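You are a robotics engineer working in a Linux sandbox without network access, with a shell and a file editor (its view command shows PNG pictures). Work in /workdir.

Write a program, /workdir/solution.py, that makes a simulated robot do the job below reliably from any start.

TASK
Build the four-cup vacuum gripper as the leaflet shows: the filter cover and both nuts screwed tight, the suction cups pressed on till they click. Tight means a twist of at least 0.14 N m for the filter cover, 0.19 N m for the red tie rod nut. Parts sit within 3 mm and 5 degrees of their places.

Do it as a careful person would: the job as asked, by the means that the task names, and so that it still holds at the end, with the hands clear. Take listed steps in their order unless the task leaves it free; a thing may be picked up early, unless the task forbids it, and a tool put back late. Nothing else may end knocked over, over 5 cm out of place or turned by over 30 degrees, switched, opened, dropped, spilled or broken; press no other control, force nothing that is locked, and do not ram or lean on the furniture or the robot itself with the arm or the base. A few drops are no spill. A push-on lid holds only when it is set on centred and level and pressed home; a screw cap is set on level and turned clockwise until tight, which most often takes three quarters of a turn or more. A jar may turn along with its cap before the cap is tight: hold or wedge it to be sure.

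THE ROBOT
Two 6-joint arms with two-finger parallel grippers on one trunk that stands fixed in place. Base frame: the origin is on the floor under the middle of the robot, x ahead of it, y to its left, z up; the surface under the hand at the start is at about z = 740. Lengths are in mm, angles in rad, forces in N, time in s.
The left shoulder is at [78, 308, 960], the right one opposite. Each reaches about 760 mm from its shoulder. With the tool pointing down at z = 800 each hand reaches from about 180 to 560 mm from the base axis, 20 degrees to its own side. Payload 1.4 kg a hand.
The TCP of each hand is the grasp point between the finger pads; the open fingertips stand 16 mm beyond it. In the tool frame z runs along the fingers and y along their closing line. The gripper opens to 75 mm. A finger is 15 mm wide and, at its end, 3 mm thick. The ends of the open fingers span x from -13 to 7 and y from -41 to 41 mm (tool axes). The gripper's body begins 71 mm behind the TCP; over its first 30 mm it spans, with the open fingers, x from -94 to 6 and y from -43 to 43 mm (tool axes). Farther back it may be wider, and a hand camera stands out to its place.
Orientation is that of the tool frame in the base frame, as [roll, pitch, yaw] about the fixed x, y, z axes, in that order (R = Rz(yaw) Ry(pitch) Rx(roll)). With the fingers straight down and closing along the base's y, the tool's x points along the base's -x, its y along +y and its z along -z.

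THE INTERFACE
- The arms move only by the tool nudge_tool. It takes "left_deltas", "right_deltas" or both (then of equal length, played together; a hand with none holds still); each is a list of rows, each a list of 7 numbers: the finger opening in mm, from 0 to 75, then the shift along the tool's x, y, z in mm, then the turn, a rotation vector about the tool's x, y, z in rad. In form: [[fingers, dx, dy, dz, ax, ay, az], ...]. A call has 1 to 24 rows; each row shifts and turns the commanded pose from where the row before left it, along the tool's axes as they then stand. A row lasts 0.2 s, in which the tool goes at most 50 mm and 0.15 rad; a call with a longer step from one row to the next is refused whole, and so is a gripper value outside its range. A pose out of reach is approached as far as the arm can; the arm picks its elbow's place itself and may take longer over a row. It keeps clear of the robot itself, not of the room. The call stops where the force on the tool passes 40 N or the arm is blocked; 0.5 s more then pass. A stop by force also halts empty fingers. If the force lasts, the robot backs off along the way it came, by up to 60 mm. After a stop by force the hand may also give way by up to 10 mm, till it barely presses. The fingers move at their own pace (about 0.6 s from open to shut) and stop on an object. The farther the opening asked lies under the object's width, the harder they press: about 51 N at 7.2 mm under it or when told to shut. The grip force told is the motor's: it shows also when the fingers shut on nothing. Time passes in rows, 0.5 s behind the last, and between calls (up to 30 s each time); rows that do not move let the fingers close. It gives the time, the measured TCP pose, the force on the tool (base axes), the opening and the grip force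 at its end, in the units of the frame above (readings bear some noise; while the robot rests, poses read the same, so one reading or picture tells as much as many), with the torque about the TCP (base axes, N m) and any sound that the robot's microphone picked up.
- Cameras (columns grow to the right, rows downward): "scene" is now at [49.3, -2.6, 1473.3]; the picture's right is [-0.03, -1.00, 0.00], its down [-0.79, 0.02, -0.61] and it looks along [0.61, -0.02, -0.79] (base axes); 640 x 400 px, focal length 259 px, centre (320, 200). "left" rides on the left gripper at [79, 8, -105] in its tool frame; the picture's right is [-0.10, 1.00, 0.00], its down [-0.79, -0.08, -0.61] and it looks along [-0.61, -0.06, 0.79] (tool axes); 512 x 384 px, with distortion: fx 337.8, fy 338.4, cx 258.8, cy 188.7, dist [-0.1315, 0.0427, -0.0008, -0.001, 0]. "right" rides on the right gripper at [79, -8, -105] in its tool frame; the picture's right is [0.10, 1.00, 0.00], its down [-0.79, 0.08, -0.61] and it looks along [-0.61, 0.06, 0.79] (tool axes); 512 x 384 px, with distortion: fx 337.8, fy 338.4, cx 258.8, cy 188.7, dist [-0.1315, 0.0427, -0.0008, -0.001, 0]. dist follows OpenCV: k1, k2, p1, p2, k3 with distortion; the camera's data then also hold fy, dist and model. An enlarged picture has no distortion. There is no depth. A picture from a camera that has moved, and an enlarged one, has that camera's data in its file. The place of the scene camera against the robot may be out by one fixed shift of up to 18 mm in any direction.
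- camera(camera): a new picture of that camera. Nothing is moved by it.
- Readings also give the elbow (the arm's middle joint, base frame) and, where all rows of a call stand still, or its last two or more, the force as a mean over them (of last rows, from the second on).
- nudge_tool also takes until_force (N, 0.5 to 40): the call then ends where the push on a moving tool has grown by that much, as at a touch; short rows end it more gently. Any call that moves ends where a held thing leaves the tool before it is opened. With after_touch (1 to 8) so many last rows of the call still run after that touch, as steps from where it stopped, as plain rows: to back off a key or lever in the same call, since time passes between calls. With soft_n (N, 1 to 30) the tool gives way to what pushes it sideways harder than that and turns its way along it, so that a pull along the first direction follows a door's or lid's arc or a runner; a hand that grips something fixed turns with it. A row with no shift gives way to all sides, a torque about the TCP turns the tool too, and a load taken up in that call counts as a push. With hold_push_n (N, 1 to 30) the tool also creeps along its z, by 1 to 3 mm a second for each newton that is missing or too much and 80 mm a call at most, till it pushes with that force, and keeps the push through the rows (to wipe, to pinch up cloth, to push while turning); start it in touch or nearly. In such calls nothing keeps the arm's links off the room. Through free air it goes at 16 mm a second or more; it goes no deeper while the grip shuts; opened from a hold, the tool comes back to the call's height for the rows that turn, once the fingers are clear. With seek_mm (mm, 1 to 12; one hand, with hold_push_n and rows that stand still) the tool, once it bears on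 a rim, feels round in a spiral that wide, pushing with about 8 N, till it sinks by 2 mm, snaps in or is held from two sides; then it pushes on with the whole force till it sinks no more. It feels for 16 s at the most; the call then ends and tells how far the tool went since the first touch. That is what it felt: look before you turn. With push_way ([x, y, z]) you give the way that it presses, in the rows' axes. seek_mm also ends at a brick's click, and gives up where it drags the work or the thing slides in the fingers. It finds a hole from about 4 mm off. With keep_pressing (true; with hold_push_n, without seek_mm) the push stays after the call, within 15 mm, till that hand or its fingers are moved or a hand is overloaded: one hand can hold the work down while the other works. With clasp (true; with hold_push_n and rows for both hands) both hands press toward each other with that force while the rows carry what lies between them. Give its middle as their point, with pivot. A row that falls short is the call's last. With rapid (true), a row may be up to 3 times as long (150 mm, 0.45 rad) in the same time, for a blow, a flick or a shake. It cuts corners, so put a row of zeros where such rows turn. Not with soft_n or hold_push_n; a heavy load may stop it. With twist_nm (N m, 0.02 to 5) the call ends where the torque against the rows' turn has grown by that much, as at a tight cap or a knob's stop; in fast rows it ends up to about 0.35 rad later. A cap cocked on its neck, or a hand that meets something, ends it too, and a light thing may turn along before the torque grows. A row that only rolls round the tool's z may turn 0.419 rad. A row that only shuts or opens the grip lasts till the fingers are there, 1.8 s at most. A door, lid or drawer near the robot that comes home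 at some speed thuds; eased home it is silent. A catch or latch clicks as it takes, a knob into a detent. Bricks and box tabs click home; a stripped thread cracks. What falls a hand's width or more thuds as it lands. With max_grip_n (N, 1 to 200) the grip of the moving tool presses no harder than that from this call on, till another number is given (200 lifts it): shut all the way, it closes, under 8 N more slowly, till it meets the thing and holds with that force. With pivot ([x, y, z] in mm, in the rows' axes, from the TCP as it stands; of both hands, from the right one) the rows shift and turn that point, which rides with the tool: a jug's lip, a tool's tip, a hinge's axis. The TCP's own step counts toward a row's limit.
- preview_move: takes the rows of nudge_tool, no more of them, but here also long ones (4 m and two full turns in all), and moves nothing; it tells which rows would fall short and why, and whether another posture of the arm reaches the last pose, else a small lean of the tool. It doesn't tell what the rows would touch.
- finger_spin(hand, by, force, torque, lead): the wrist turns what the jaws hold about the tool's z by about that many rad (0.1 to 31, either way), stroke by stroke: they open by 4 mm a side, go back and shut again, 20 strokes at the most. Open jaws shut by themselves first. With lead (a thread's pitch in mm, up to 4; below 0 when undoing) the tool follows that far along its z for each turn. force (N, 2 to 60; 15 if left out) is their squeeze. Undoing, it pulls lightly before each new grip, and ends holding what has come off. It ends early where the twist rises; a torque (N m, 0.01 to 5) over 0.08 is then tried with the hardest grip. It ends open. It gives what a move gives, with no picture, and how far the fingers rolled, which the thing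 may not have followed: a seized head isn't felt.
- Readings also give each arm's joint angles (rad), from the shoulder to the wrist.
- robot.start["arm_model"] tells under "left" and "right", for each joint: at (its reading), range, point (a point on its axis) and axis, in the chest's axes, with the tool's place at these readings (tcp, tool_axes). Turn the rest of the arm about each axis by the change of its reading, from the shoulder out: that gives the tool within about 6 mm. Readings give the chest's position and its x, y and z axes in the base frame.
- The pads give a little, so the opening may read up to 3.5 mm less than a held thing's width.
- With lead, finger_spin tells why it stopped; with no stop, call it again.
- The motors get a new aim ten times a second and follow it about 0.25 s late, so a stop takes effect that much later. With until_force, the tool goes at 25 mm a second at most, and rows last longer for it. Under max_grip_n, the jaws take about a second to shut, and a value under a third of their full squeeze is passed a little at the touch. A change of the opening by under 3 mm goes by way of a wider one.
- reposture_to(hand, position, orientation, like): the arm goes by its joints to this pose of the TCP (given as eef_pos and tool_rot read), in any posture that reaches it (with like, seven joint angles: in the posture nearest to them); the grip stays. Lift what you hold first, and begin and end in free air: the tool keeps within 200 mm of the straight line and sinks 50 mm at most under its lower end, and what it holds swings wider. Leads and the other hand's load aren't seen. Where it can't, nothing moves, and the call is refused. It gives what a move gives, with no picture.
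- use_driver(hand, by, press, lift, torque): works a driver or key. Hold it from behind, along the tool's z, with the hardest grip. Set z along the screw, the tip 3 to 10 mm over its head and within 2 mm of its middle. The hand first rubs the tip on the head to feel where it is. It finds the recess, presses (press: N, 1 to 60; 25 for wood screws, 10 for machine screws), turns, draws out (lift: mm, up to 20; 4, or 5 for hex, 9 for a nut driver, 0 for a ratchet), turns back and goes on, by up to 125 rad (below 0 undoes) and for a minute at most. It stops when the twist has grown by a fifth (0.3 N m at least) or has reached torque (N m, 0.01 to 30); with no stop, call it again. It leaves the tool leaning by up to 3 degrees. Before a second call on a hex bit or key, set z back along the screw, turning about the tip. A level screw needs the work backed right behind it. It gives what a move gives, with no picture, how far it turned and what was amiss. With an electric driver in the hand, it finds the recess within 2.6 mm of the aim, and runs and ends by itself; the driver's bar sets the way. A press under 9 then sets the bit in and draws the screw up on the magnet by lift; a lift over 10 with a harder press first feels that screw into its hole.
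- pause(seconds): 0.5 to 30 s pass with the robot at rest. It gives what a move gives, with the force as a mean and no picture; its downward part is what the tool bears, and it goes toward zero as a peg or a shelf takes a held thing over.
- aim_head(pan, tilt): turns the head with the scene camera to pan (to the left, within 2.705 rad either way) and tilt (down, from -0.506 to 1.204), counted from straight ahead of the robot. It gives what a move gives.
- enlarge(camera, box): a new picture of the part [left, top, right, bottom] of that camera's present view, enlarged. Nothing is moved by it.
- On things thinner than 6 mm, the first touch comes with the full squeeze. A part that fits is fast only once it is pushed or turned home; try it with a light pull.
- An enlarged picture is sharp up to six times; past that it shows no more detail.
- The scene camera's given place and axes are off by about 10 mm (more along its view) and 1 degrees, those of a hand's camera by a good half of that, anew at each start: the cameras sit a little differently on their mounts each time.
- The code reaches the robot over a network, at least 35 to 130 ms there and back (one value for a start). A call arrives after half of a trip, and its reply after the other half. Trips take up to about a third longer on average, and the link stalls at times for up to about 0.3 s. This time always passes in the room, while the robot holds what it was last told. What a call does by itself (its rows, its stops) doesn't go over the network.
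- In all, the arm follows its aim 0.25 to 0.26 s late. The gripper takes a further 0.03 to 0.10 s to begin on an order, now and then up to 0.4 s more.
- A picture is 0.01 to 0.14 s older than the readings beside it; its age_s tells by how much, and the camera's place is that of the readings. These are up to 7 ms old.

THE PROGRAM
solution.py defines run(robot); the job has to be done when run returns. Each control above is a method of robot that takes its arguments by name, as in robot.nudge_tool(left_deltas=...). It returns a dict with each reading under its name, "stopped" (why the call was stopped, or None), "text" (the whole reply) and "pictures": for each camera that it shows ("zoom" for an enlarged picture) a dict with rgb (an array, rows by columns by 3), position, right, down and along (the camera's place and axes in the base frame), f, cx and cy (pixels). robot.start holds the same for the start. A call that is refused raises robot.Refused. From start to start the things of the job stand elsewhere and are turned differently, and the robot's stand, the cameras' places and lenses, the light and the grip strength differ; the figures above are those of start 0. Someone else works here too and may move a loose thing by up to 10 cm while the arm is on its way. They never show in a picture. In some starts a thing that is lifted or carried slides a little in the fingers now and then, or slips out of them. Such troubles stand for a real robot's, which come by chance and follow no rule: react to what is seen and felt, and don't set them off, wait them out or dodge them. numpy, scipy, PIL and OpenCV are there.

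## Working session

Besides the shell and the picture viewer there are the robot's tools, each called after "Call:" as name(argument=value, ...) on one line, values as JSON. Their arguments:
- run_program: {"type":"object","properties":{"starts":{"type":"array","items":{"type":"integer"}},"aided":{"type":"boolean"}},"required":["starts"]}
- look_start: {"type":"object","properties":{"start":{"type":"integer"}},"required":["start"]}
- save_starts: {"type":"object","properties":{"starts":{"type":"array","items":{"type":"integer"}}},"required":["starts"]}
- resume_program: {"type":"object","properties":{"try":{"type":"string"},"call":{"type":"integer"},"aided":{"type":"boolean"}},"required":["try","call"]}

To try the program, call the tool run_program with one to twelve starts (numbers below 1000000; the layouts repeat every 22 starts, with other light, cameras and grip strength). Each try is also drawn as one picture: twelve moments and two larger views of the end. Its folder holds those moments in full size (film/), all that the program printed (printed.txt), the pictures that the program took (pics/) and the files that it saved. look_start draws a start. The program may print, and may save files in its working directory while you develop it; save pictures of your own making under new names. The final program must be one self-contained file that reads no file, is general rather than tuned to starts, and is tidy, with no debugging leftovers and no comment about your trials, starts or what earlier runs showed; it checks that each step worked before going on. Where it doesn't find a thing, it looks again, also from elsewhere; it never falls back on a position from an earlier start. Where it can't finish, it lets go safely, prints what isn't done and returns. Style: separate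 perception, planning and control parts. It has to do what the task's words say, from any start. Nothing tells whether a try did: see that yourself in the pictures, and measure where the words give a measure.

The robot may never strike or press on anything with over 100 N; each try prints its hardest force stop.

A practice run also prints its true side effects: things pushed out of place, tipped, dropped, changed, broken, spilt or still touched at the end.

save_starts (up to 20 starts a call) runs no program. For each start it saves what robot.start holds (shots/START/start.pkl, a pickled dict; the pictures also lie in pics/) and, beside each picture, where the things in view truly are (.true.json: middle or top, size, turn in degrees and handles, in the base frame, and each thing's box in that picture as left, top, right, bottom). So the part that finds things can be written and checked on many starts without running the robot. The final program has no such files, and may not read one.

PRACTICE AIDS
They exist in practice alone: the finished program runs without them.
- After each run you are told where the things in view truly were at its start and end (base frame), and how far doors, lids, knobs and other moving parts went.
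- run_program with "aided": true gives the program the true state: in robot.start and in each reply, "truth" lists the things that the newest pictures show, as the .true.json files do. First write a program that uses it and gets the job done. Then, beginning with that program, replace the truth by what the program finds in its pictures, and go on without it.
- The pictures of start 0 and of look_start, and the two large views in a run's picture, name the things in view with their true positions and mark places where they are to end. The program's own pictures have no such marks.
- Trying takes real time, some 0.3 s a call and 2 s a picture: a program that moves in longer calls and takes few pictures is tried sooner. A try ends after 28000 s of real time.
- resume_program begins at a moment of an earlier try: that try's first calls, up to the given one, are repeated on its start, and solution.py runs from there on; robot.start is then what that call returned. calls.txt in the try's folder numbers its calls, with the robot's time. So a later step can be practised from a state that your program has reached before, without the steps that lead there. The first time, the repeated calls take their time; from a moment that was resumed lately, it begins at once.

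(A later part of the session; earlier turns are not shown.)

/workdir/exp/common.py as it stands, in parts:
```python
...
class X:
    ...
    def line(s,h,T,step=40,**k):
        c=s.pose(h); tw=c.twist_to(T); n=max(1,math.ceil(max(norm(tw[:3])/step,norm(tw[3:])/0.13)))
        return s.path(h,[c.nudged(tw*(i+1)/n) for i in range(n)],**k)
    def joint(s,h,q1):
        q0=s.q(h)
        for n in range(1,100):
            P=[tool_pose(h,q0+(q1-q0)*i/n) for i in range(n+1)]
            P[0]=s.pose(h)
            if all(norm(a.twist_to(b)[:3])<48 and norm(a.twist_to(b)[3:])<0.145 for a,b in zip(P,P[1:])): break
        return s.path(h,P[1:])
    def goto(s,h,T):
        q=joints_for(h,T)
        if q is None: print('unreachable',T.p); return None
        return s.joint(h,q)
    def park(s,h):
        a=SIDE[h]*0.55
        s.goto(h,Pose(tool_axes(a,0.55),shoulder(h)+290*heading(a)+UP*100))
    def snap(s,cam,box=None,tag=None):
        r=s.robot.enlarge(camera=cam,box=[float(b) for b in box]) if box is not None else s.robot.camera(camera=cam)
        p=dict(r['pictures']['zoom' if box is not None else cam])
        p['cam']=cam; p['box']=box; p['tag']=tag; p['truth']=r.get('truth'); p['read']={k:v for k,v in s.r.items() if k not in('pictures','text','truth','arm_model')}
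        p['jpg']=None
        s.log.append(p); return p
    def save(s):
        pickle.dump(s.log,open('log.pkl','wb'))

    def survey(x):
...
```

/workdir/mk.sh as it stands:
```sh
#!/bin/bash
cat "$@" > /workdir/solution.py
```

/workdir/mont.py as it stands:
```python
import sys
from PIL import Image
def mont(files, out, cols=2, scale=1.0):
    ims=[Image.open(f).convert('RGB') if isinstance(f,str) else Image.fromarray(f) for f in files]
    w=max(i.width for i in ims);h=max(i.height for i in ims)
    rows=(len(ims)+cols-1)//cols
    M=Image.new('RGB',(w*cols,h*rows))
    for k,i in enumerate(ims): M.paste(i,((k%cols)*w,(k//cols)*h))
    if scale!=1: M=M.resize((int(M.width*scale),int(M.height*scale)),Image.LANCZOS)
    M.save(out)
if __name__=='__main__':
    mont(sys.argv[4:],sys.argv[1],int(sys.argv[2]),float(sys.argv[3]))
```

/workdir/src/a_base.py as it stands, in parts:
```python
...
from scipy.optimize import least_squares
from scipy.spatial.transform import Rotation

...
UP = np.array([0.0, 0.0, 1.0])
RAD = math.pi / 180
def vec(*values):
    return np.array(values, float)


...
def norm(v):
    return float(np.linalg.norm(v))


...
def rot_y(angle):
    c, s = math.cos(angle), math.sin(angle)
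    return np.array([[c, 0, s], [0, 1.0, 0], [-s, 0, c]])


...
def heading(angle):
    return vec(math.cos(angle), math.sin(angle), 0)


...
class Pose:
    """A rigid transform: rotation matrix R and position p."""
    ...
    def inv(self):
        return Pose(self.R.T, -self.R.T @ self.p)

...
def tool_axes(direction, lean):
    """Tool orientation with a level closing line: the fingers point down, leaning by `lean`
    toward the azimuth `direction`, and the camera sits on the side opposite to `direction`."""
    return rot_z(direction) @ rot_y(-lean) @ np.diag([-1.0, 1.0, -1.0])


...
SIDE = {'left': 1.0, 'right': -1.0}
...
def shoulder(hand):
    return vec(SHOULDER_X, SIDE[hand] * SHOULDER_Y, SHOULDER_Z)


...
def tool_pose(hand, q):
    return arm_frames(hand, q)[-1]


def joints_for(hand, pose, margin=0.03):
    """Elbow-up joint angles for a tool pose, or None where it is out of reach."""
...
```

View /workdir/tmp/a.png

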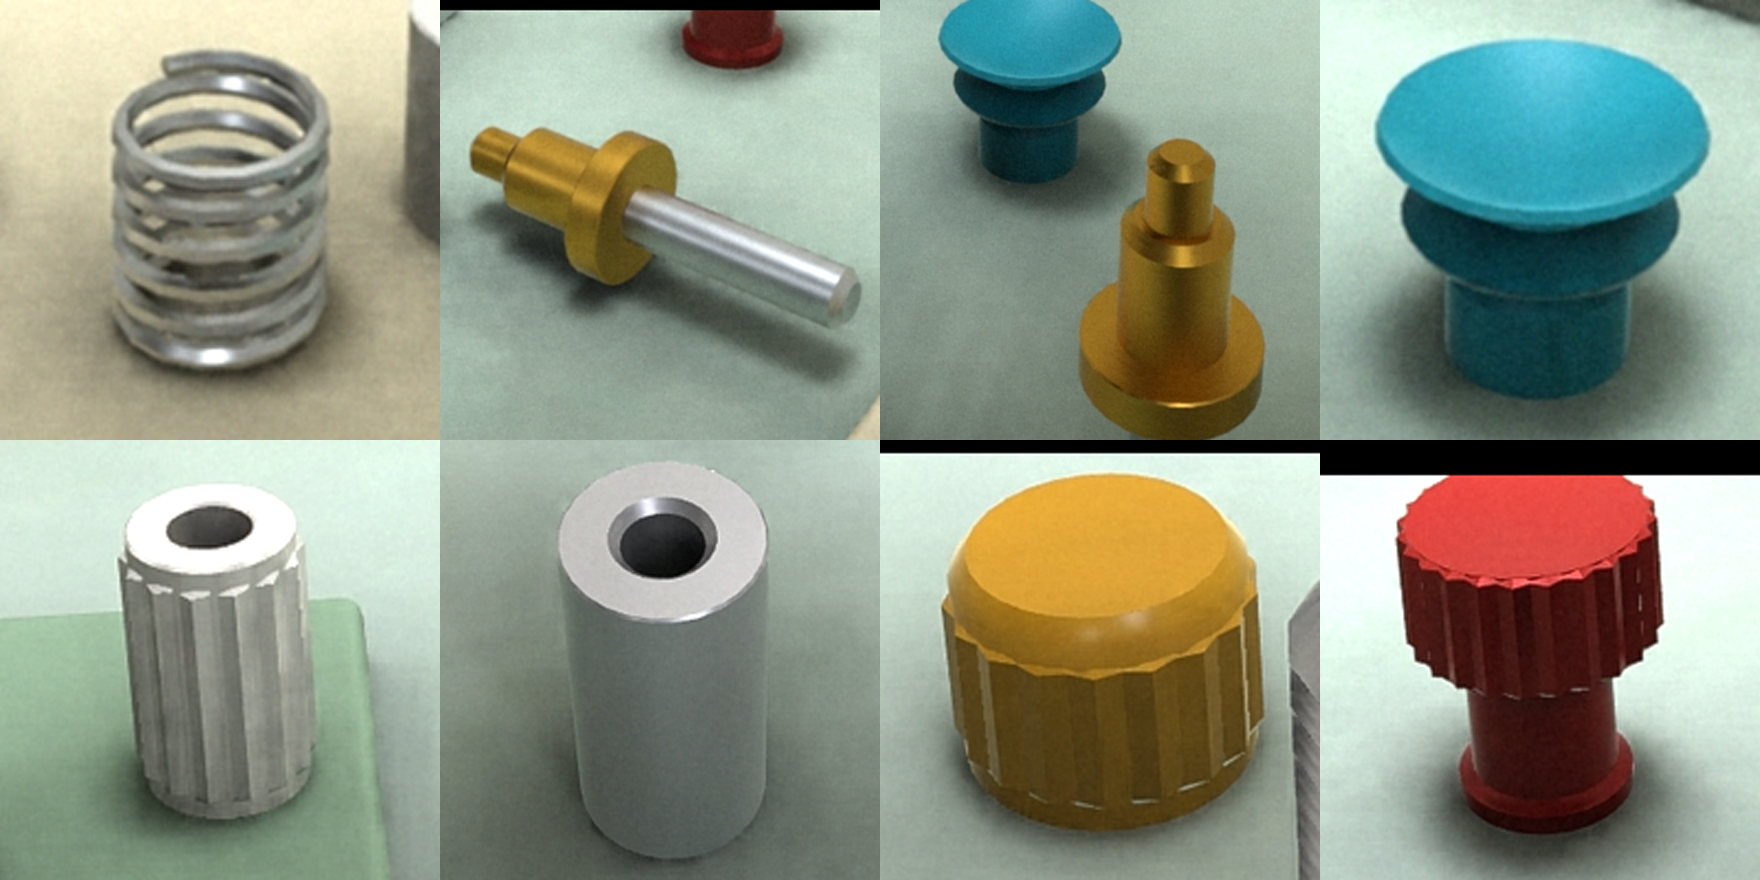

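View /workdir/tmp/b.png

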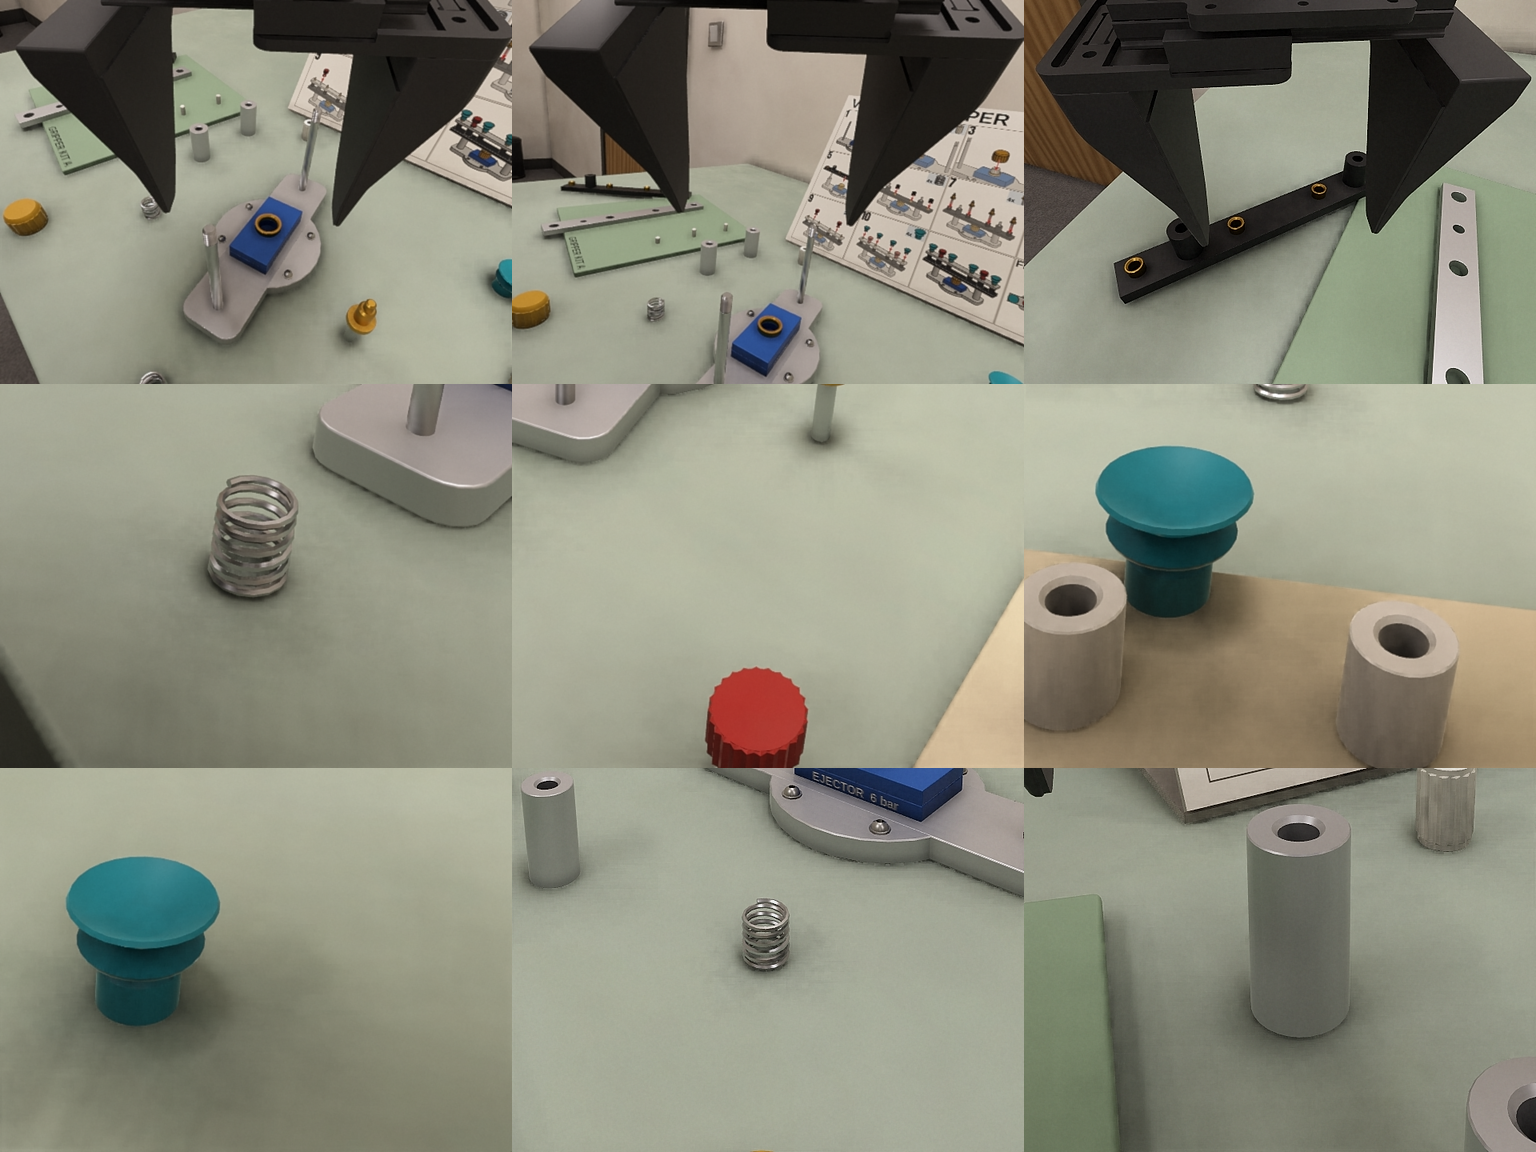

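```bash
cd /workdir; cat > exp/e3.py <<'EOF'
def proj(p,W):
    C=Pose(np.c_[p['right'],p['down'],p['along']],p['position']); c=C.inv()(W); return c[...,:2]/c[...,2:]*p['f']+[p['cx'],p['cy']]
HP=np.array([[0,45,16],[0,-45,16],[-94,60,-71],[-94,-60,-71],[110,30,-90],[110,-30,-90],[-110,0,-200],[-60,70,-240],[-60,-70,-240]])
def run(robot):
    x=X(robot); t0=time.time(); rng=np.random.default_rng(int(robot.start['left_eef_pos'][0]))
    x.survey()
    sc=x.log[0]; th=sc['truth']
    for t in th:
        if max(t['size'])>100:
            cx,cy=proj(sc,np.array(t['centre'])); w=80 if 'flange' not in t['name'] else 64
            x.snap('scene',[cx-w,cy-w*.625,cx+w,cy+w*.625],'s '+t['name'])
    for h in ('right','left'):
        s=SIDE[h]
        for k,(a,lean,g) in enumerate([(-s*1.57,0,75),(-s*1.57,0,20),(0,0.4,75),(0,-0.2,20),(0,1.1,40)]):
            T=Pose(tool_axes(a,lean),[330+120*max(lean,0),s*130,960+100*max(lean,0)])
            if lean==0: T=Pose(rot_y(-0.7)@T.R,[450,s*60,1040])
            x.grip[h]=g
            if x.goto(h,T) is None: continue
            cx,cy=proj(sc,T((-20,0,-70))); w=120
            cx=np.clip(cx,w,640-w); cy=np.clip(cy,75,325)
            x.snap('scene',[cx-w,cy-w*.625,cx+w,cy+w*.625],'hand')
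            x.snap(h,[0,0,512,384],'self')
        x.grip[h]=75
        n=0
        while n<36:
            a=rng.uniform(-0.5,1.1)*-s; r=rng.uniform(200,560); lean=rng.choice([0,0,rng.uniform(-0.6,0.8)]); roll=rng.choice([0,1,1])*rng.uniform(-1.9,1.9)
            T=Pose(tool_axes(a+roll,lean),shoulder(h)+r*heading(a)+UP*rng.uniform(-75,-10))
            q=joints_for(h,T,0.06)
            if q is None: continue
            look=T((79,0,-105)); d=T.R@vec(-.75,0,.66); d=T.R@vec(-.45,0,.89); look=look+d*(750-look[2])/d[2]
            if not (300<look[0]<650 and -400<look[1]<480): continue
            q0=x.q(h); W=np.concatenate([tool_pose(h,q0+(q-q0)*u)(HP) for u in np.linspace(0,1,12)])
            if W[:,2].min()<868 or W[:,0].max()>660 or W[:,1].min()<-560 or (s*W[:,1]).min()<-200: continue
            x.joint(h,q); n+=1
            x.snap(h,[0,0,512,384],'cal')
        x.park(h)
    x.save(); print(time.time()-t0)
EOF
./mk.sh src/a_base.py exp/common.py exp/e3.py
```

```text
(no output)
```

Call:
run_program(starts=[3,5,7], aided=true)

```text
start 3: the program ran to its end; ended at 213 s after 191 calls; force stops 0; side effects: none; picture: runs/007_start3/film.png
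truly, at the start (base frame, mm): gripper flange middle [547.0, 50.0, 796.0], turned -90.0 degrees; filter element middle [447.0, 548.0, 753.0], turned 22.0 degrees; spacer tube middle [696.0, 62.0, 762.0], turned -7.0 degrees; spacer tube middle [540.0, 561.0, 762.0], turned 101.0 degrees; carrier bar middle [499.0, 439.0, 766.0], turned -1.0 degrees; keeper bar middle [404.0, 267.0, 752.0], turned 66.0 degrees; coil spring middle [457.0, -88.0, 750.0], turned 137.0 degrees; cup plunger middle [629.0, 69.0, 770.0], turned -28.0 degrees; coil spring middle [298.0, -92.0, 750.0], turned 137.0 degrees; cup plunger middle [646.0, -50.0, 770.0], turned -52.0 degrees; coil spring middle [432.0, -178.0, 758.0], turned -169.0 degrees; cup plunger middle [413.0, -249.0, 778.0], turned 145.0 degrees; coil spring middle [364.0, -325.0, 758.0], turned -141.0 degrees; cup plunger middle [527.0, -384.0, 770.0], turned -2.0 degrees; filter cover middle [515.0, 189.0, 752.0], turned 41.0 degrees; red tie rod nut middle [373.0, -38.0, 755.0], turned 166.0 degrees
truly, at the end (base frame, mm): gripper flange middle [547.0, 50.0, 796.0], turned -90.0 degrees; filter element middle [447.0, 548.0, 753.0], turned 22.0 degrees; spacer tube middle [696.0, 62.0, 762.0], turned -7.0 degrees; spacer tube middle [540.0, 561.0, 762.0], turned 101.0 degrees; carrier bar middle [499.0, 439.0, 766.0], turned -1.0 degrees; keeper bar middle [404.0, 267.0, 752.0], turned 66.0 degrees; coil spring middle [457.0, -88.0, 750.0], turned 137.0 degrees; cup plunger middle [629.0, 69.0, 770.0], turned -28.0 degrees; coil spring middle [298.0, -92.0, 750.0], turned 137.0 degrees; cup plunger middle [646.0, -50.0, 770.0], turned -52.0 degrees; coil spring middle [432.0, -178.0, 758.0], turned -169.0 degrees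; cup plunger middle [413.0, -249.0, 778.0], turned 145.0 degrees; coil spring middle [364.0, -325.0, 758.0], turned -141.0 degrees; cup plunger middle [527.0, -384.0, 770.0], turned -2.0 degrees; filter cover middle [515.0, 189.0, 752.0], turned 41.0 degrees; red tie rod nut middle [373.0, -38.0, 755.0], turned 166.0 degrees
241.98053741455078

start 5: the program ran to its end; ended at 214 s after 192 calls; force stops 0; side effects: none; picture: runs/007_start5/film.png
truly, at the start (base frame, mm): gripper flange middle [432.0, -20.0, 796.0], turned -89.0 degrees; filter element middle [293.0, 40.0, 753.0], turned -61.0 degrees; spacer tube middle [568.0, 65.0, 762.0], turned -19.0 degrees; spacer tube middle [267.0, -33.0, 762.0], turned 58.0 degrees; carrier bar middle [442.0, 370.0, 766.0], turned -5.0 degrees; keeper bar middle [351.0, 262.0, 752.0], turned -176.0 degrees; coil spring middle [499.0, -557.0, 750.0], turned 86.0 degrees; cup plunger middle [440.0, -349.0, 778.0], turned -173.0 degrees; coil spring middle [656.0, -362.0, 750.0], turned -56.0 degrees; cup plunger middle [361.0, -456.0, 778.0], turned 18.0 degrees; coil spring middle [530.0, -410.0, 758.0], turned -141.0 degrees; cup plunger middle [591.0, -122.0, 770.0], turned 58.0 degrees; coil spring middle [224.0, -428.0, 750.0], turned 102.0 degrees; cup plunger middle [632.0, -495.0, 770.0], turned 18.0 degrees; filter cover middle [326.0, 96.0, 752.0], turned 53.0 degrees; red tie rod nut middle [275.0, -291.0, 763.0], turned 76.0 degrees
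truly, at the end (base frame, mm): gripper flange middle [432.0, -20.0, 796.0], turned -89.0 degrees; filter element middle [293.0, 40.0, 753.0], turned -61.0 degrees; spacer tube middle [568.0, 65.0, 762.0], turned -19.0 degrees; spacer tube middle [267.0, -33.0, 762.0], turned 58.0 degrees; carrier bar middle [442.0, 370.0, 766.0], turned -5.0 degrees; keeper bar middle [351.0, 262.0, 752.0], turned -176.0 degrees; coil spring middle [499.0, -557.0, 750.0], turned 86.0 degrees; cup plunger middle [440.0, -349.0, 778.0], turned -173.0 degrees; coil spring middle [656.0, -362.0, 750.0], turned -56.0 degrees; cup plunger middle [361.0, -456.0, 778.0], turned 18.0 degrees; coil spring middle [530.0, -410.0, 758.0], turned -141.0 degrees; cup plunger middle [591.0, -122.0, 770.0], turned 58.0 degrees; coil spring middle [224.0, -428.0, 750.0], turned 102.0 degrees; cup plunger middle [632.0, -495.0, 770.0], turned 18.0 degrees; filter cover middle [326.0, 96.0, 752.0], turned 53.0 degrees; red tie rod nut middle [275.0, -291.0, 763.0], turned 76.0 degrees
242.0822925567627

start 7: the program ran to its end; ended at 218 s after 196 calls; force stops 0; side effects: none; picture: runs/007_start7/film.png
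truly, at the start (base frame, mm): gripper flange middle [446.0, 91.0, 796.0], turned 13.0 degrees; spacer tube middle [431.0, 485.0, 762.0], turned -79.0 degrees; spacer tube middle [598.0, 266.0, 770.0], turned -98.0 degrees; carrier bar middle [545.0, 406.0, 766.0], turned -178.0 degrees; keeper bar middle [485.0, 358.0, 752.0], turned 1.0 degrees; coil spring middle [338.0, -58.0, 750.0], turned 94.0 degrees; cup plunger middle [396.0, -126.0, 770.0], turned 75.0 degrees; coil spring middle [576.0, -419.0, 750.0], turned 40.0 degrees; cup plunger middle [421.0, -322.0, 778.0], turned -52.0 degrees; coil spring middle [365.0, -306.0, 758.0], turned -166.0 degrees; cup plunger middle [479.0, -95.0, 770.0], turned 10.0 degrees; coil spring middle [340.0, -97.0, 750.0], turned -173.0 degrees; cup plunger middle [595.0, -42.0, 770.0], turned 90.0 degrees; filter cover middle [550.0, -20.0, 752.0], turned 174.0 degrees; red tie rod nut middle [442.0, -45.0, 755.0], turned -142.0 degrees; red tie rod nut middle [642.0, -19.0, 755.0], turned 4.0 degrees
truly, at the end (base frame, mm): gripper flange middle [446.0, 91.0, 796.0], turned 13.0 degrees; filter element middle [596.0, 315.0, 761.0], turned 75.0 degrees; spacer tube middle [431.0, 485.0, 762.0], turned -79.0 degrees; spacer tube middle [598.0, 266.0, 770.0], turned -98.0 degrees; carrier bar middle [545.0, 406.0, 766.0], turned -178.0 degrees; keeper bar middle [485.0, 358.0, 752.0], turned 1.0 degrees; coil spring middle [338.0, -58.0, 750.0], turned 94.0 degrees; cup plunger middle [396.0, -126.0, 770.0], turned 75.0 degrees; coil spring middle [576.0, -419.0, 750.0], turned 40.0 degrees; cup plunger middle [421.0, -322.0, 778.0], turned -52.0 degrees; coil spring middle [365.0, -306.0, 758.0], turned -166.0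 degrees; cup plunger middle [479.0, -95.0, 770.0], turned 10.0 degrees; coil spring middle [340.0, -97.0, 750.0], turned -173.0 degrees; cup plunger middle [595.0, -42.0, 770.0], turned 90.0 degrees; filter cover middle [550.0, -20.0, 752.0], turned 174.0 degrees; red tie rod nut middle [442.0, -45.0, 755.0], turned -142.0 degrees
251.25156044960022
```

```bash
cd /workdir; python3 - <<'EOF'
import pickle,os
from mont import mont
L=pickle.load(open(f'runs/007_start3/log.pkl','rb'))
Z=[(i,p) for i,p in enumerate(L) if p['tag'] in('hand',) or str(p['tag']).startswith('s ')]
print([(i,p['tag'],round(p['f'])) for i,p in Z])
mont([p['rgb'] for i,p in Z[:9]],f'tmp/a.png',3)
EOF
```

```text
[(9, 's gripper flange', 1356), (10, 's carrier bar', 1085), (11, 's keeper bar', 1085), (12, 'hand', 723), (14, 'hand', 723), (16, 'hand', 723), (18, 'hand', 723), (20, 'hand', 723), (58, 'hand', 723), (60, 'hand', 723), (62, 'hand', 723), (64, 'hand', 723), (66, 'hand', 723)]
```

View /workdir/tmp/a.png

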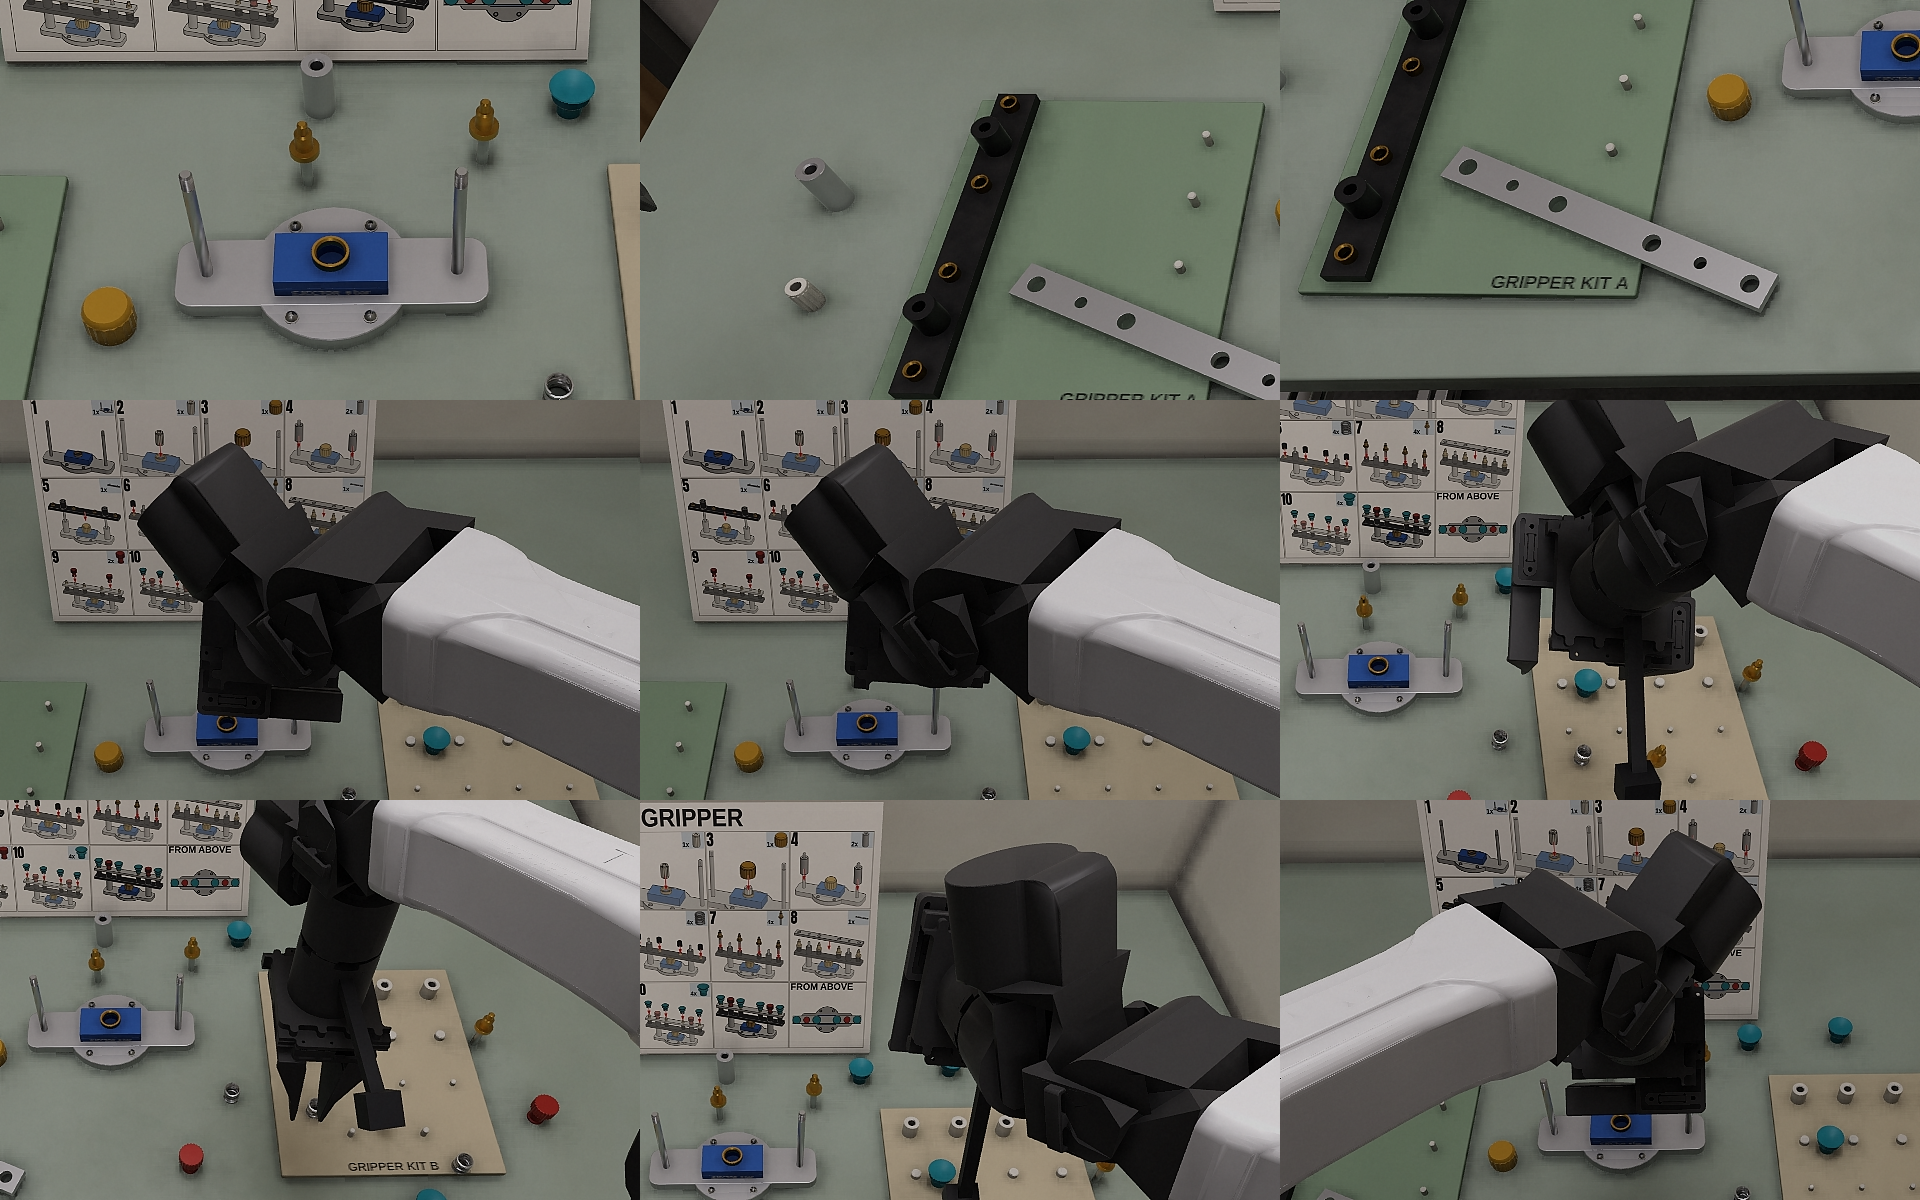

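```bash
cd /workdir; python3 - <<'EOF'
import pickle,os,numpy as np,cv2
from mont import mont
L=pickle.load(open(f'runs/007_start5/log.pkl','rb'))
Z=[(i,p) for i,p in enumerate(L) if p['tag'] in('self',)]
print([(i,p['cam'],round(p['f'],1),p['cx'],p['cy'],p['read'][p['cam']+'_grip_width']) for i,p in Z])
def g(p):
    im=(255*(p['rgb']/255.)**.6).astype(np.uint8)[150:]
    im=cv2.resize(im,None,fx=2,fy=2,interpolation=cv2.INTER_CUBIC)
    for u in range(0,512,50): cv2.line(im,(2*u,0),(2*u,8),(255,0,0),1); cv2.putText(im,str(u),(2*u,20),0,.4,(255,0,0))
    for v in range(150,384,50): cv2.line(im,(0,2*v-300),(8,2*v-300),(255,0,0),1); cv2.putText(im,str(v),(10,2*v-296),0,.4,(255,0,0))
    return im
mont([g(Z[i][1]) for i in (2,7,3,8)],f'tmp/a.png',2)
EOF
```

```text
[(13, 'right', 305.9, 258.0, 187.9, 74.9), (15, 'right', 305.9, 258.0, 187.9, 19.4), (17, 'right', 305.9, 258.0, 187.9, 74.9), (19, 'right', 305.9, 258.0, 187.9, 19.8), (21, 'right', 305.9, 258.0, 187.9, 40.0), (59, 'left', 305.9, 258.0, 187.9, 74.9), (61, 'left', 305.9, 258.0, 187.9, 19.4), (63, 'left', 305.9, 258.0, 187.9, 74.9), (65, 'left', 305.9, 258.0, 187.9, 19.8), (67, 'left', 305.9, 258.0, 187.9, 39.6)]
```

View /workdir/tmp/a.png

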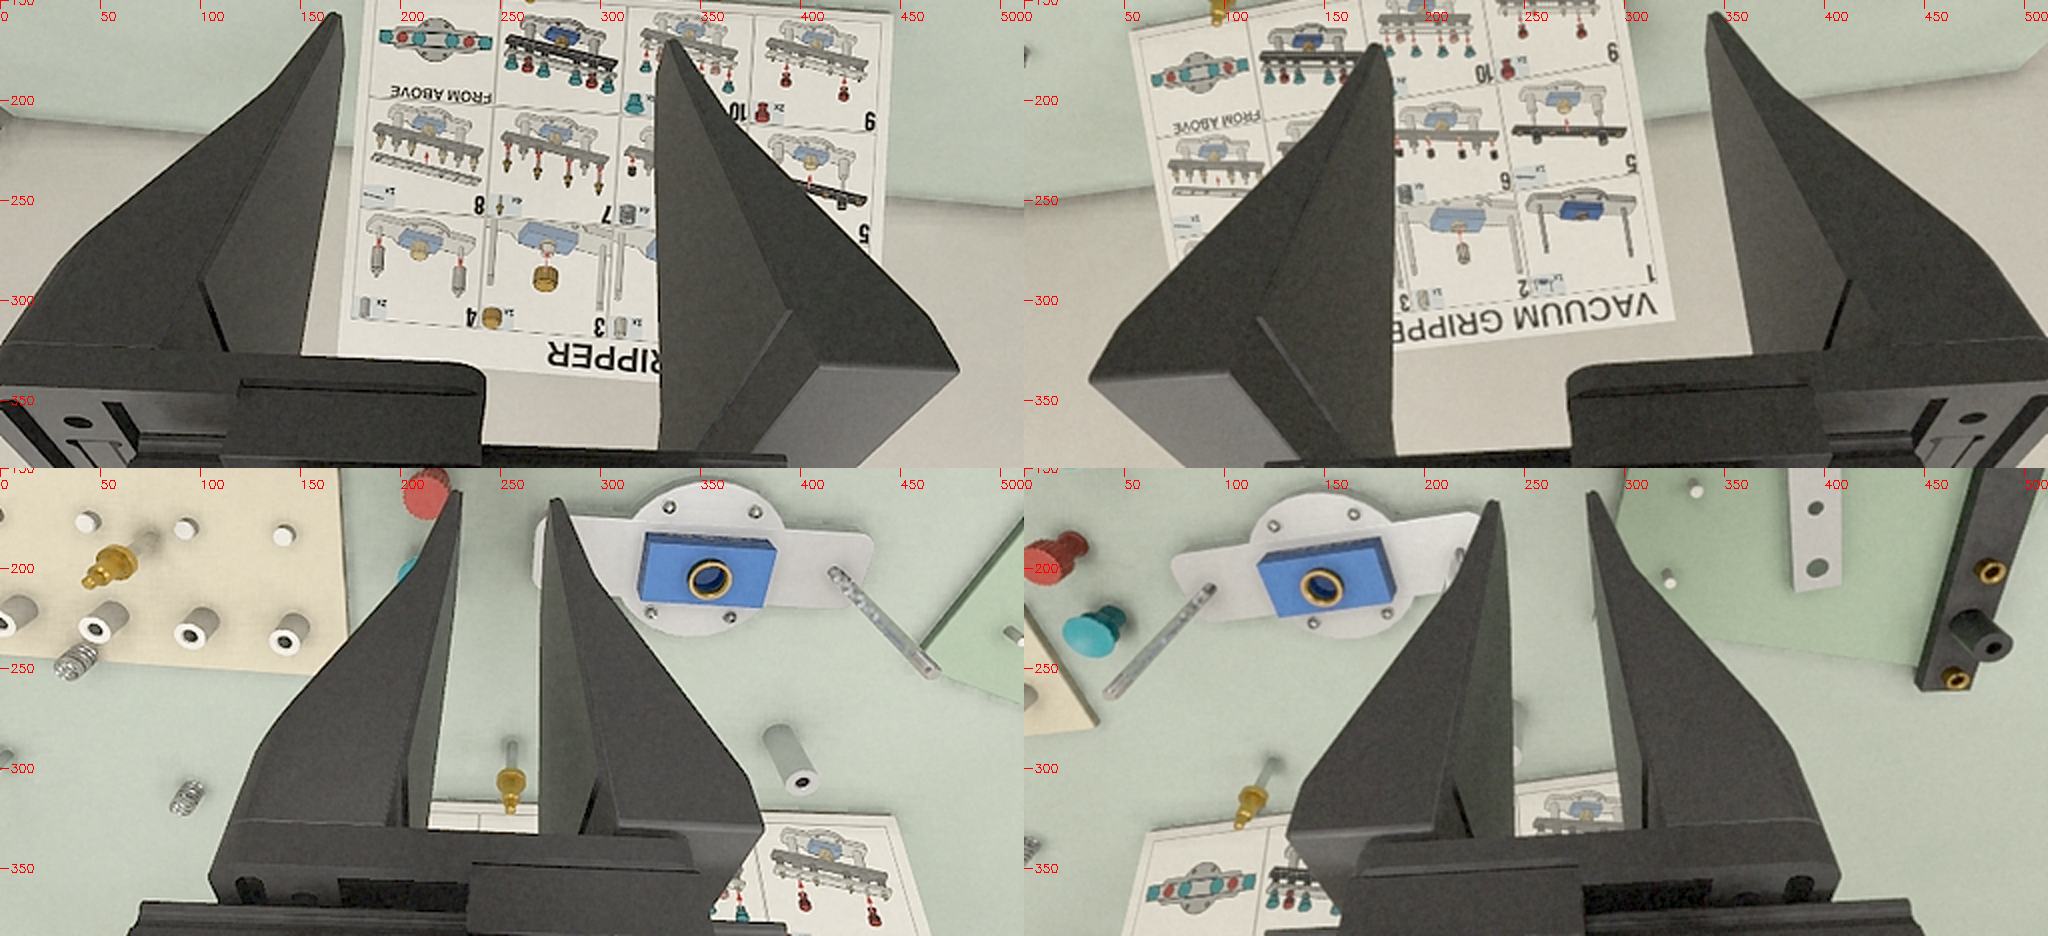

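```bash
cd /workdir; cat > src/b_solids.py <<'EOF'


# ======================================================================================
# Solid models: what the parts look like from a given eye point
# ======================================================================================

NOTHING, METAL, WHITE, BLACK, BRASS, RED, TEAL, BLUE, BOARD, HOLE, WIRE = range(11)


class Shape:
    """A rigid solid made of upright cones and convex blocks, with the edges a camera can see."""

    def __init__(self):
        self.cones, self.blocks, self.rings, self.lines, self.coils = [], [], [], [], []
        self._tables = None

    def lathe(self, profile, material, at=(0.0, 0.0), smooth=()):
        """A solid of revolution. The profile runs outward, up and inward again as (r, z) or
        (r, z, material of the stretch that ends there); corners listed in smooth show no ring."""
        for k, (a, b) in enumerate(zip(profile, profile[1:])):
            self.cones.append((*at, a[0], a[1], b[0], b[1], b[2] if len(b) > 2 else material))
        for k, corner in enumerate(profile):
            if corner[0] > 0 and k not in smooth:
                self.rings.append((*at, corner[0], corner[1]))
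        return self

    def block(self, corners, material):
        hull = ConvexHull(np.array(corners, float))
        self.blocks.append((np.unique(hull.equations.round(6), axis=0), material, hull.points[hull.vertices]))
        return self

    def prism(self, outline, z0, z1, material, sharp=True):
        self.block([(x, y, z) for x, y in outline for z in (z0, z1)], material)
        for a, b in zip(outline, outline[1:] + outline[:1]):
            self.lines += [((*a, z), (*b, z)) for z in (z0, z1)]
            if sharp:
                self.lines.append(((*a, z0), (*a, z1)))
        return self

    def box(self, length, width, z0, z1, material):
        x, y = length / 2, width / 2
        return self.prism([(-x, -y), (x, -y), (x, y), (-x, y)], z0, z1, material)

    def bore(self, x, radius, z, material=HOLE):
        """A hole in a flat top, seen as a dark disc."""
        return self.lathe([(radius, z + 0.02), (0, z + 0.02)], material, (x, 0.0))

    @property
    def tables(self):
        if self._tables is None:
            cones = np.array(self.cones, float).reshape(-1, 7)
            points = [b[2] for b in self.blocks] + [np.array(l, float) for l in self.lines]
            for sx, sy in ((1, 0), (-1, 0), (0, 1), (0, -1)):
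                for r, z in ((2, 3), (4, 5)):
                    points.append(np.c_[cones[:, 0] + sx * cones[:, r], cones[:, 1] + sy * cones[:, r], cones[:, z]])
            points = np.concatenate(points)
            middle = (points.min(0) + points.max(0)) / 2
            self._tables = cones, middle, np.linalg.norm(points - middle, axis=1).max() * 1.05 + 1, points
        return self._tables

    @property
    def middle(self):
        return self.tables[1]

    @property
    def radius(self):
        return self.tables[2]

    @property
    def extremes(self):
        return self.tables[3]

    def cast(self, eye, rays):
        """Distance along each unit ray to the solid (inf where it misses) and the material hit."""
        cones, middle, radius, _ = self.tables
        depth, material = np.full(len(rays), np.inf), np.zeros(len(rays), int)
        ahead = rays @ (middle - eye)
        near = np.flatnonzero((norm(middle - eye) ** 2 - ahead ** 2 < radius ** 2) & (ahead > -radius))
        if not len(near):
            return depth, material
        d = rays[near]
        hits, kinds = [], []
        with np.errstate(all='ignore'):
            if len(cones):
                cx, cy, r0, z0, r1, z1, kind = cones.T
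                ox, oy, dx, dy, dz = eye[0] - cx, eye[1] - cy, d[:, :1], d[:, 1:2], d[:, 2:]
                flat = np.abs(z1 - z0) < 1e-6
                slope = (r1 - r0) / np.where(flat, 1, z1 - z0)
                r_eye = r0 + slope * (eye[2] - z0)
                a = dx * dx + dy * dy - (slope * dz) ** 2
                b = ox * dx + oy * dy - r_eye * slope * dz
                root = np.sqrt(b * b - a * (ox * ox + oy * oy - r_eye ** 2))
                best = np.full(a.shape, np.inf)
                for t in ((-b - root) / a, (-b + root) / a):
                    z = eye[2] + t * dz
                    best = np.where((t > 0) & ((z - z0) * (z - z1) <= 0) & (t < best), t, best)
                t = (z0 - eye[2]) / dz
                r = np.hypot(ox + t * dx, oy + t * dy)
                hits.append(np.where(flat, np.where((t > 0) & ((r - r0) * (r - r1) <= 0), t, np.inf), best))
                kinds += list(kind.astype(int))
            for planes, kind, _ in self.blocks:
                rate = d @ planes[:, :3].T
                t = -(planes[:, :3] @ eye + planes[:, 3]) / np.where(rate == 0, 1e-12, rate)
                enter, leave = np.where(rate < 0, t, -np.inf).max(1), np.where(rate >= 0, t, np.inf).min(1)
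                hits.append(np.where((enter < leave) & (enter > 0), enter, np.inf)[:, None])
                kinds.append(kind)
        hits = np.concatenate(hits, axis=1)
        first = hits.argmin(1)
        depth[near] = hits[np.arange(len(near)), first]
        material[near] = np.where(np.isfinite(depth[near]), np.array(kinds)[first], NOTHING)
        return depth, material

    def edges(self, eye, spacing):
        """Points about `spacing` apart on all creases and outlines, and their tangents."""
        lines = list(self.lines)
        for cx, cy, r0, z0, r1, z1, kind in self.cones:
            if z1 - z0 < 1.5 or kind == WIRE:
                continue
            away = math.hypot(eye[0] - cx, eye[1] - cy)
            cosine = (r0 + (r1 - r0) / (z1 - z0) * (eye[2] - z0)) / max(away, 1e-6)
            if abs(cosine) < 1:
                for turn in (math.acos(cosine), -math.acos(cosine)):
                    c, s, _ = heading(math.atan2(eye[1] - cy, eye[0] - cx) + turn)
                    lines.append(((cx + r0 * c, cy + r0 * s, z0), (cx + r1 * c, cy + r1 * s, z1)))
        points, tangents = [], []
        if lines:
            ends = np.array(lines, float)
            span = ends[:, 1] - ends[:, 0]
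            length = np.linalg.norm(span, axis=1)
            which, share = spread(length / spacing, 1)
            points.append(ends[which, 0] + share[:, None] * span[which])
            tangents.append((span / length[:, None])[which])
        if self.rings:
            rings = np.array(self.rings, float)
            which, share = spread(2 * math.pi * rings[:, 2] / spacing, 10)
            (cx, cy, r, z), c, s = rings[which].T, np.cos(2 * math.pi * share), np.sin(2 * math.pi * share)
            points.append(np.c_[cx + r * c, cy + r * s, z])
            tangents.append(np.c_[-s, c, 0 * c])
        for radius, wire, turns, heights in self.coils:
            share = spread(vec(2 * math.pi * radius * turns[-1] / spacing), 40)[1] * turns[-1]
            c, s = np.cos(2 * math.pi * share), np.sin(2 * math.pi * share)
            line = np.c_[radius * c, radius * s, np.interp(share, turns, heights)]
            tangent = np.gradient(line, axis=0)
            tangent /= np.linalg.norm(tangent, axis=1)[:, None]
            side = np.cross(tangent, line - eye)
            side *= wire / np.linalg.norm(side, axis=1)[:, None]
            points += [line + side, line - side]
            tangents += [tangent, tangent]
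        return np.concatenate(points), np.concatenate(tangents)


def spread(amounts, least):
    """For each curve so many evenly spread samples: the curve's index and the share along it."""
    counts = np.maximum(np.round(amounts).astype(int), least)
    which = np.repeat(np.arange(len(counts)), counts)
    return which, (np.arange(len(which)) - np.repeat(np.cumsum(counts) - counts, counts) + 0.5) / counts[which]


def cast_all(bodies, eye, rays):
    """The first hit of each ray among (shape, pose) pairs: distance, material, index of the body."""
    depth, material, owner = np.full(len(rays), np.inf), np.zeros(len(rays), int), np.full(len(rays), -1)
    for k, (shape, pose) in enumerate(bodies):
        d, m = shape.cast(pose.R.T @ (eye - pose.p), rays @ pose.R)
        nearer = d < depth
        depth[nearer], material[nearer], owner[nearer] = d[nearer], m[nearer], k
    return depth, material, owner
EOF
sed -i 's/^from scipy.spatial.transform import Rotation/from scipy.spatial import ConvexHull\nfrom scipy.spatial.transform import Rotation/' src/a_base.py
cat > dev.py <<'EOF'
import sys,pickle,glob,os,time
import numpy as np
np.set_printoptions(precision=2,suppress=True,linewidth=200)
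for _f in sorted(glob.glob('/workdir/src/*.py')):
    exec(compile(open(_f).read(),_f,'exec'),globals())
from mont import mont
def load(run): return pickle.load(open(f'/workdir/runs/{run}/log.pkl','rb'))
def readpose(r,h): return Pose(Rotation.from_euler('xyz', r[h+'_tool_rot']).as_matrix(), r[h+'_eef_pos'])
def readq(r,h): return np.delete(np.array(r[h+'_joint angles']),2)
def campose(p): return Pose(Rotation.from_matrix(np.c_[p['right'],p['down'],p['along']]).as_matrix(),p['position'])
EOF
cat > tmp/fing.py <<'EOF'
from dev import *
for run in ('007_start3','007_start5','007_start7'):
  L=load(run); Z=[p for p in L if p['tag']=='self']
  for h,(a,b) in (('right',(2,3)),('left',(7,8))):
    res=[]
    for p in (Z[a],Z[b]):
        s=SIDE[h]
        R=np.array([[-.097*s,.995,0],[-.787,-.077*s,-.612],[-.609,-.06*s,.791]]).T
        g=p['rgb'].astype(np.float32).max(2)
        th=np.radians(np.arange(28,66,.25)); ss=np.arange(-1,1,.001)
        D=np.stack(np.broadcast_arrays(-np.sin(th)[:,None],ss[None],np.cos(th)[:,None]),-1)@R
        uv=(D[...,:2]/D[...,2:]*p['f']+[p['cx']-.5,p['cy']-.5]).astype(np.float32)
        im=cv2.remap(g,uv[...,0],uv[...,1],cv2.INTER_LINEAR,borderValue=255)
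        m=cv2.morphologyEx((im<75).astype(np.uint8),cv2.MORPH_OPEN,np.ones((1,9)))
        n,lab,st,_=cv2.connectedComponentsWithStats(m); m=st[lab,4]>4000; m&=lab>0
        out={}
        for i,t in enumerate(th):
            e=np.flatnonzero(np.diff(m[i].astype(int)))
            if len(e)==4: out[round(np.degrees(t),2)]=ss[e]+.0005
        res.append((out,p['read'][h+'_grip_width']))
    (A,wa),(B,wb)=res
    print(run,h,'first',min(A),min(B))
    for t in sorted(A):
        if t in B and (t==min(k for k in A if k in B)+.25 or (t%4==0 and run=='007_start5')):
            rho=(wa-wb)/2/np.abs(A[t]-B[t]); y=A[t]*rho+8*SIDE[h]
            ro,ri=(rho[0]+rho[3])/2,(rho[1]+rho[2])/2
            xz=lambda r:(round(79-r*math.sin(t*RAD),1),round(-105+r*math.cos(t*RAD),1))
            print('  ',t,'outer',*xz(ro),'thick %.1f'%((A[t][3]-A[t][0])*ro/2-wa/2),'inner',*xz(ri),'off %.1f'%((A[t][2]-A[t][1])*ri/2-wa/2),'mid %.1f'%((A[t][2]+A[t][1])*ri/2+8*SIDE[h]))
EOF
PYTHONPATH=. python3 tmp/fing.py
```

```text
Traceback (most recent call last):
  File "/workdir/tmp/fing.py", line 1, in <module>
    from dev import *
  File "/workdir/dev.py", line 5, in <module>
    exec(compile(open(_f).read(),_f,'exec'),globals())
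    ~~~~^^^^^^^^^^^^^^^^^^^^^^^^^^^^^^^^^^^^^^^^^^^^^^
  File "/workdir/src/a_base.py", line 5, in <module>
    import cv2
ModuleNotFoundError: No module named 'cv2'
```

```bash
cd /workdir; echo $PYTHONPATH; printf '#!/bin/bash\ncd /workdir; PYTHONPATH=/workdir:$PYTHONPATH OMP_NUM_THREADS=1 OPENBLAS_NUM_THREADS=1 exec python3 "$@"\n' > py; chmod +x py; ./py tmp/fing.py
```

```text
007_start3 right first 31.25 30.75
007_start3 left first 31.25 31.25
   31.5 outer 6.3 13.7 thick 3.2 inner 5.5 14.9 off 0.1 mid -3.3
007_start5 right first 33.25 33.25
   33.5 outer 2.0 11.3 thick 3.3 inner 0.2 14.0 off 0.2 mid -2.8
   36.0 outer 1.9 1.1 thick 5.1 inner -7.4 13.9 off 0.3 mid -2.6
   40.0 outer 2.3 -13.6 thick 7.6 inner -15.0 7.0 off 0.2 mid -2.7
   44.0 outer 2.0 -25.2 thick 12.6 inner -22.3 -0.1 off 0.3 mid -2.7
   48.0 outer 2.2 -35.8 thick 16.8 inner -28.5 -8.2 off 0.7 mid -2.4
   52.0 outer 2.3 -45.1 thick 20.6 inner -35.6 -15.5 off 1.1 mid -2.5
   56.0 outer 2.0 -53.0 thick 24.0 inner -42.2 -23.3 off 1.6 mid -2.3
   60.0 outer 1.5 -60.3 thick 25.1 inner -48.9 -31.1 off 2.0 mid -2.3
007_start5 left first 35.25 53.25
   53.5 outer 2.8 -48.6 thick 21.4 inner -37.0 -19.2 off 1.2 mid 1.4
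   56.0 outer 2.4 -53.3 thick 23.4 inner -41.5 -23.7 off 1.6 mid 1.5
   60.0 outer 1.7 -60.3 thick 24.9 inner -48.2 -31.5 off 2.0 mid 1.5
007_start7 right first 33.0 33.0
   33.25 outer 3.8 9.6 thick 3.1 inner 3.3 10.5 off 0.2 mid -6.9
007_start7 left first 30.75 30.75
   31.0 outer 6.9 14.9 thick 3.1 inner 5.2 17.8 off 0.2 mid -2.7
```

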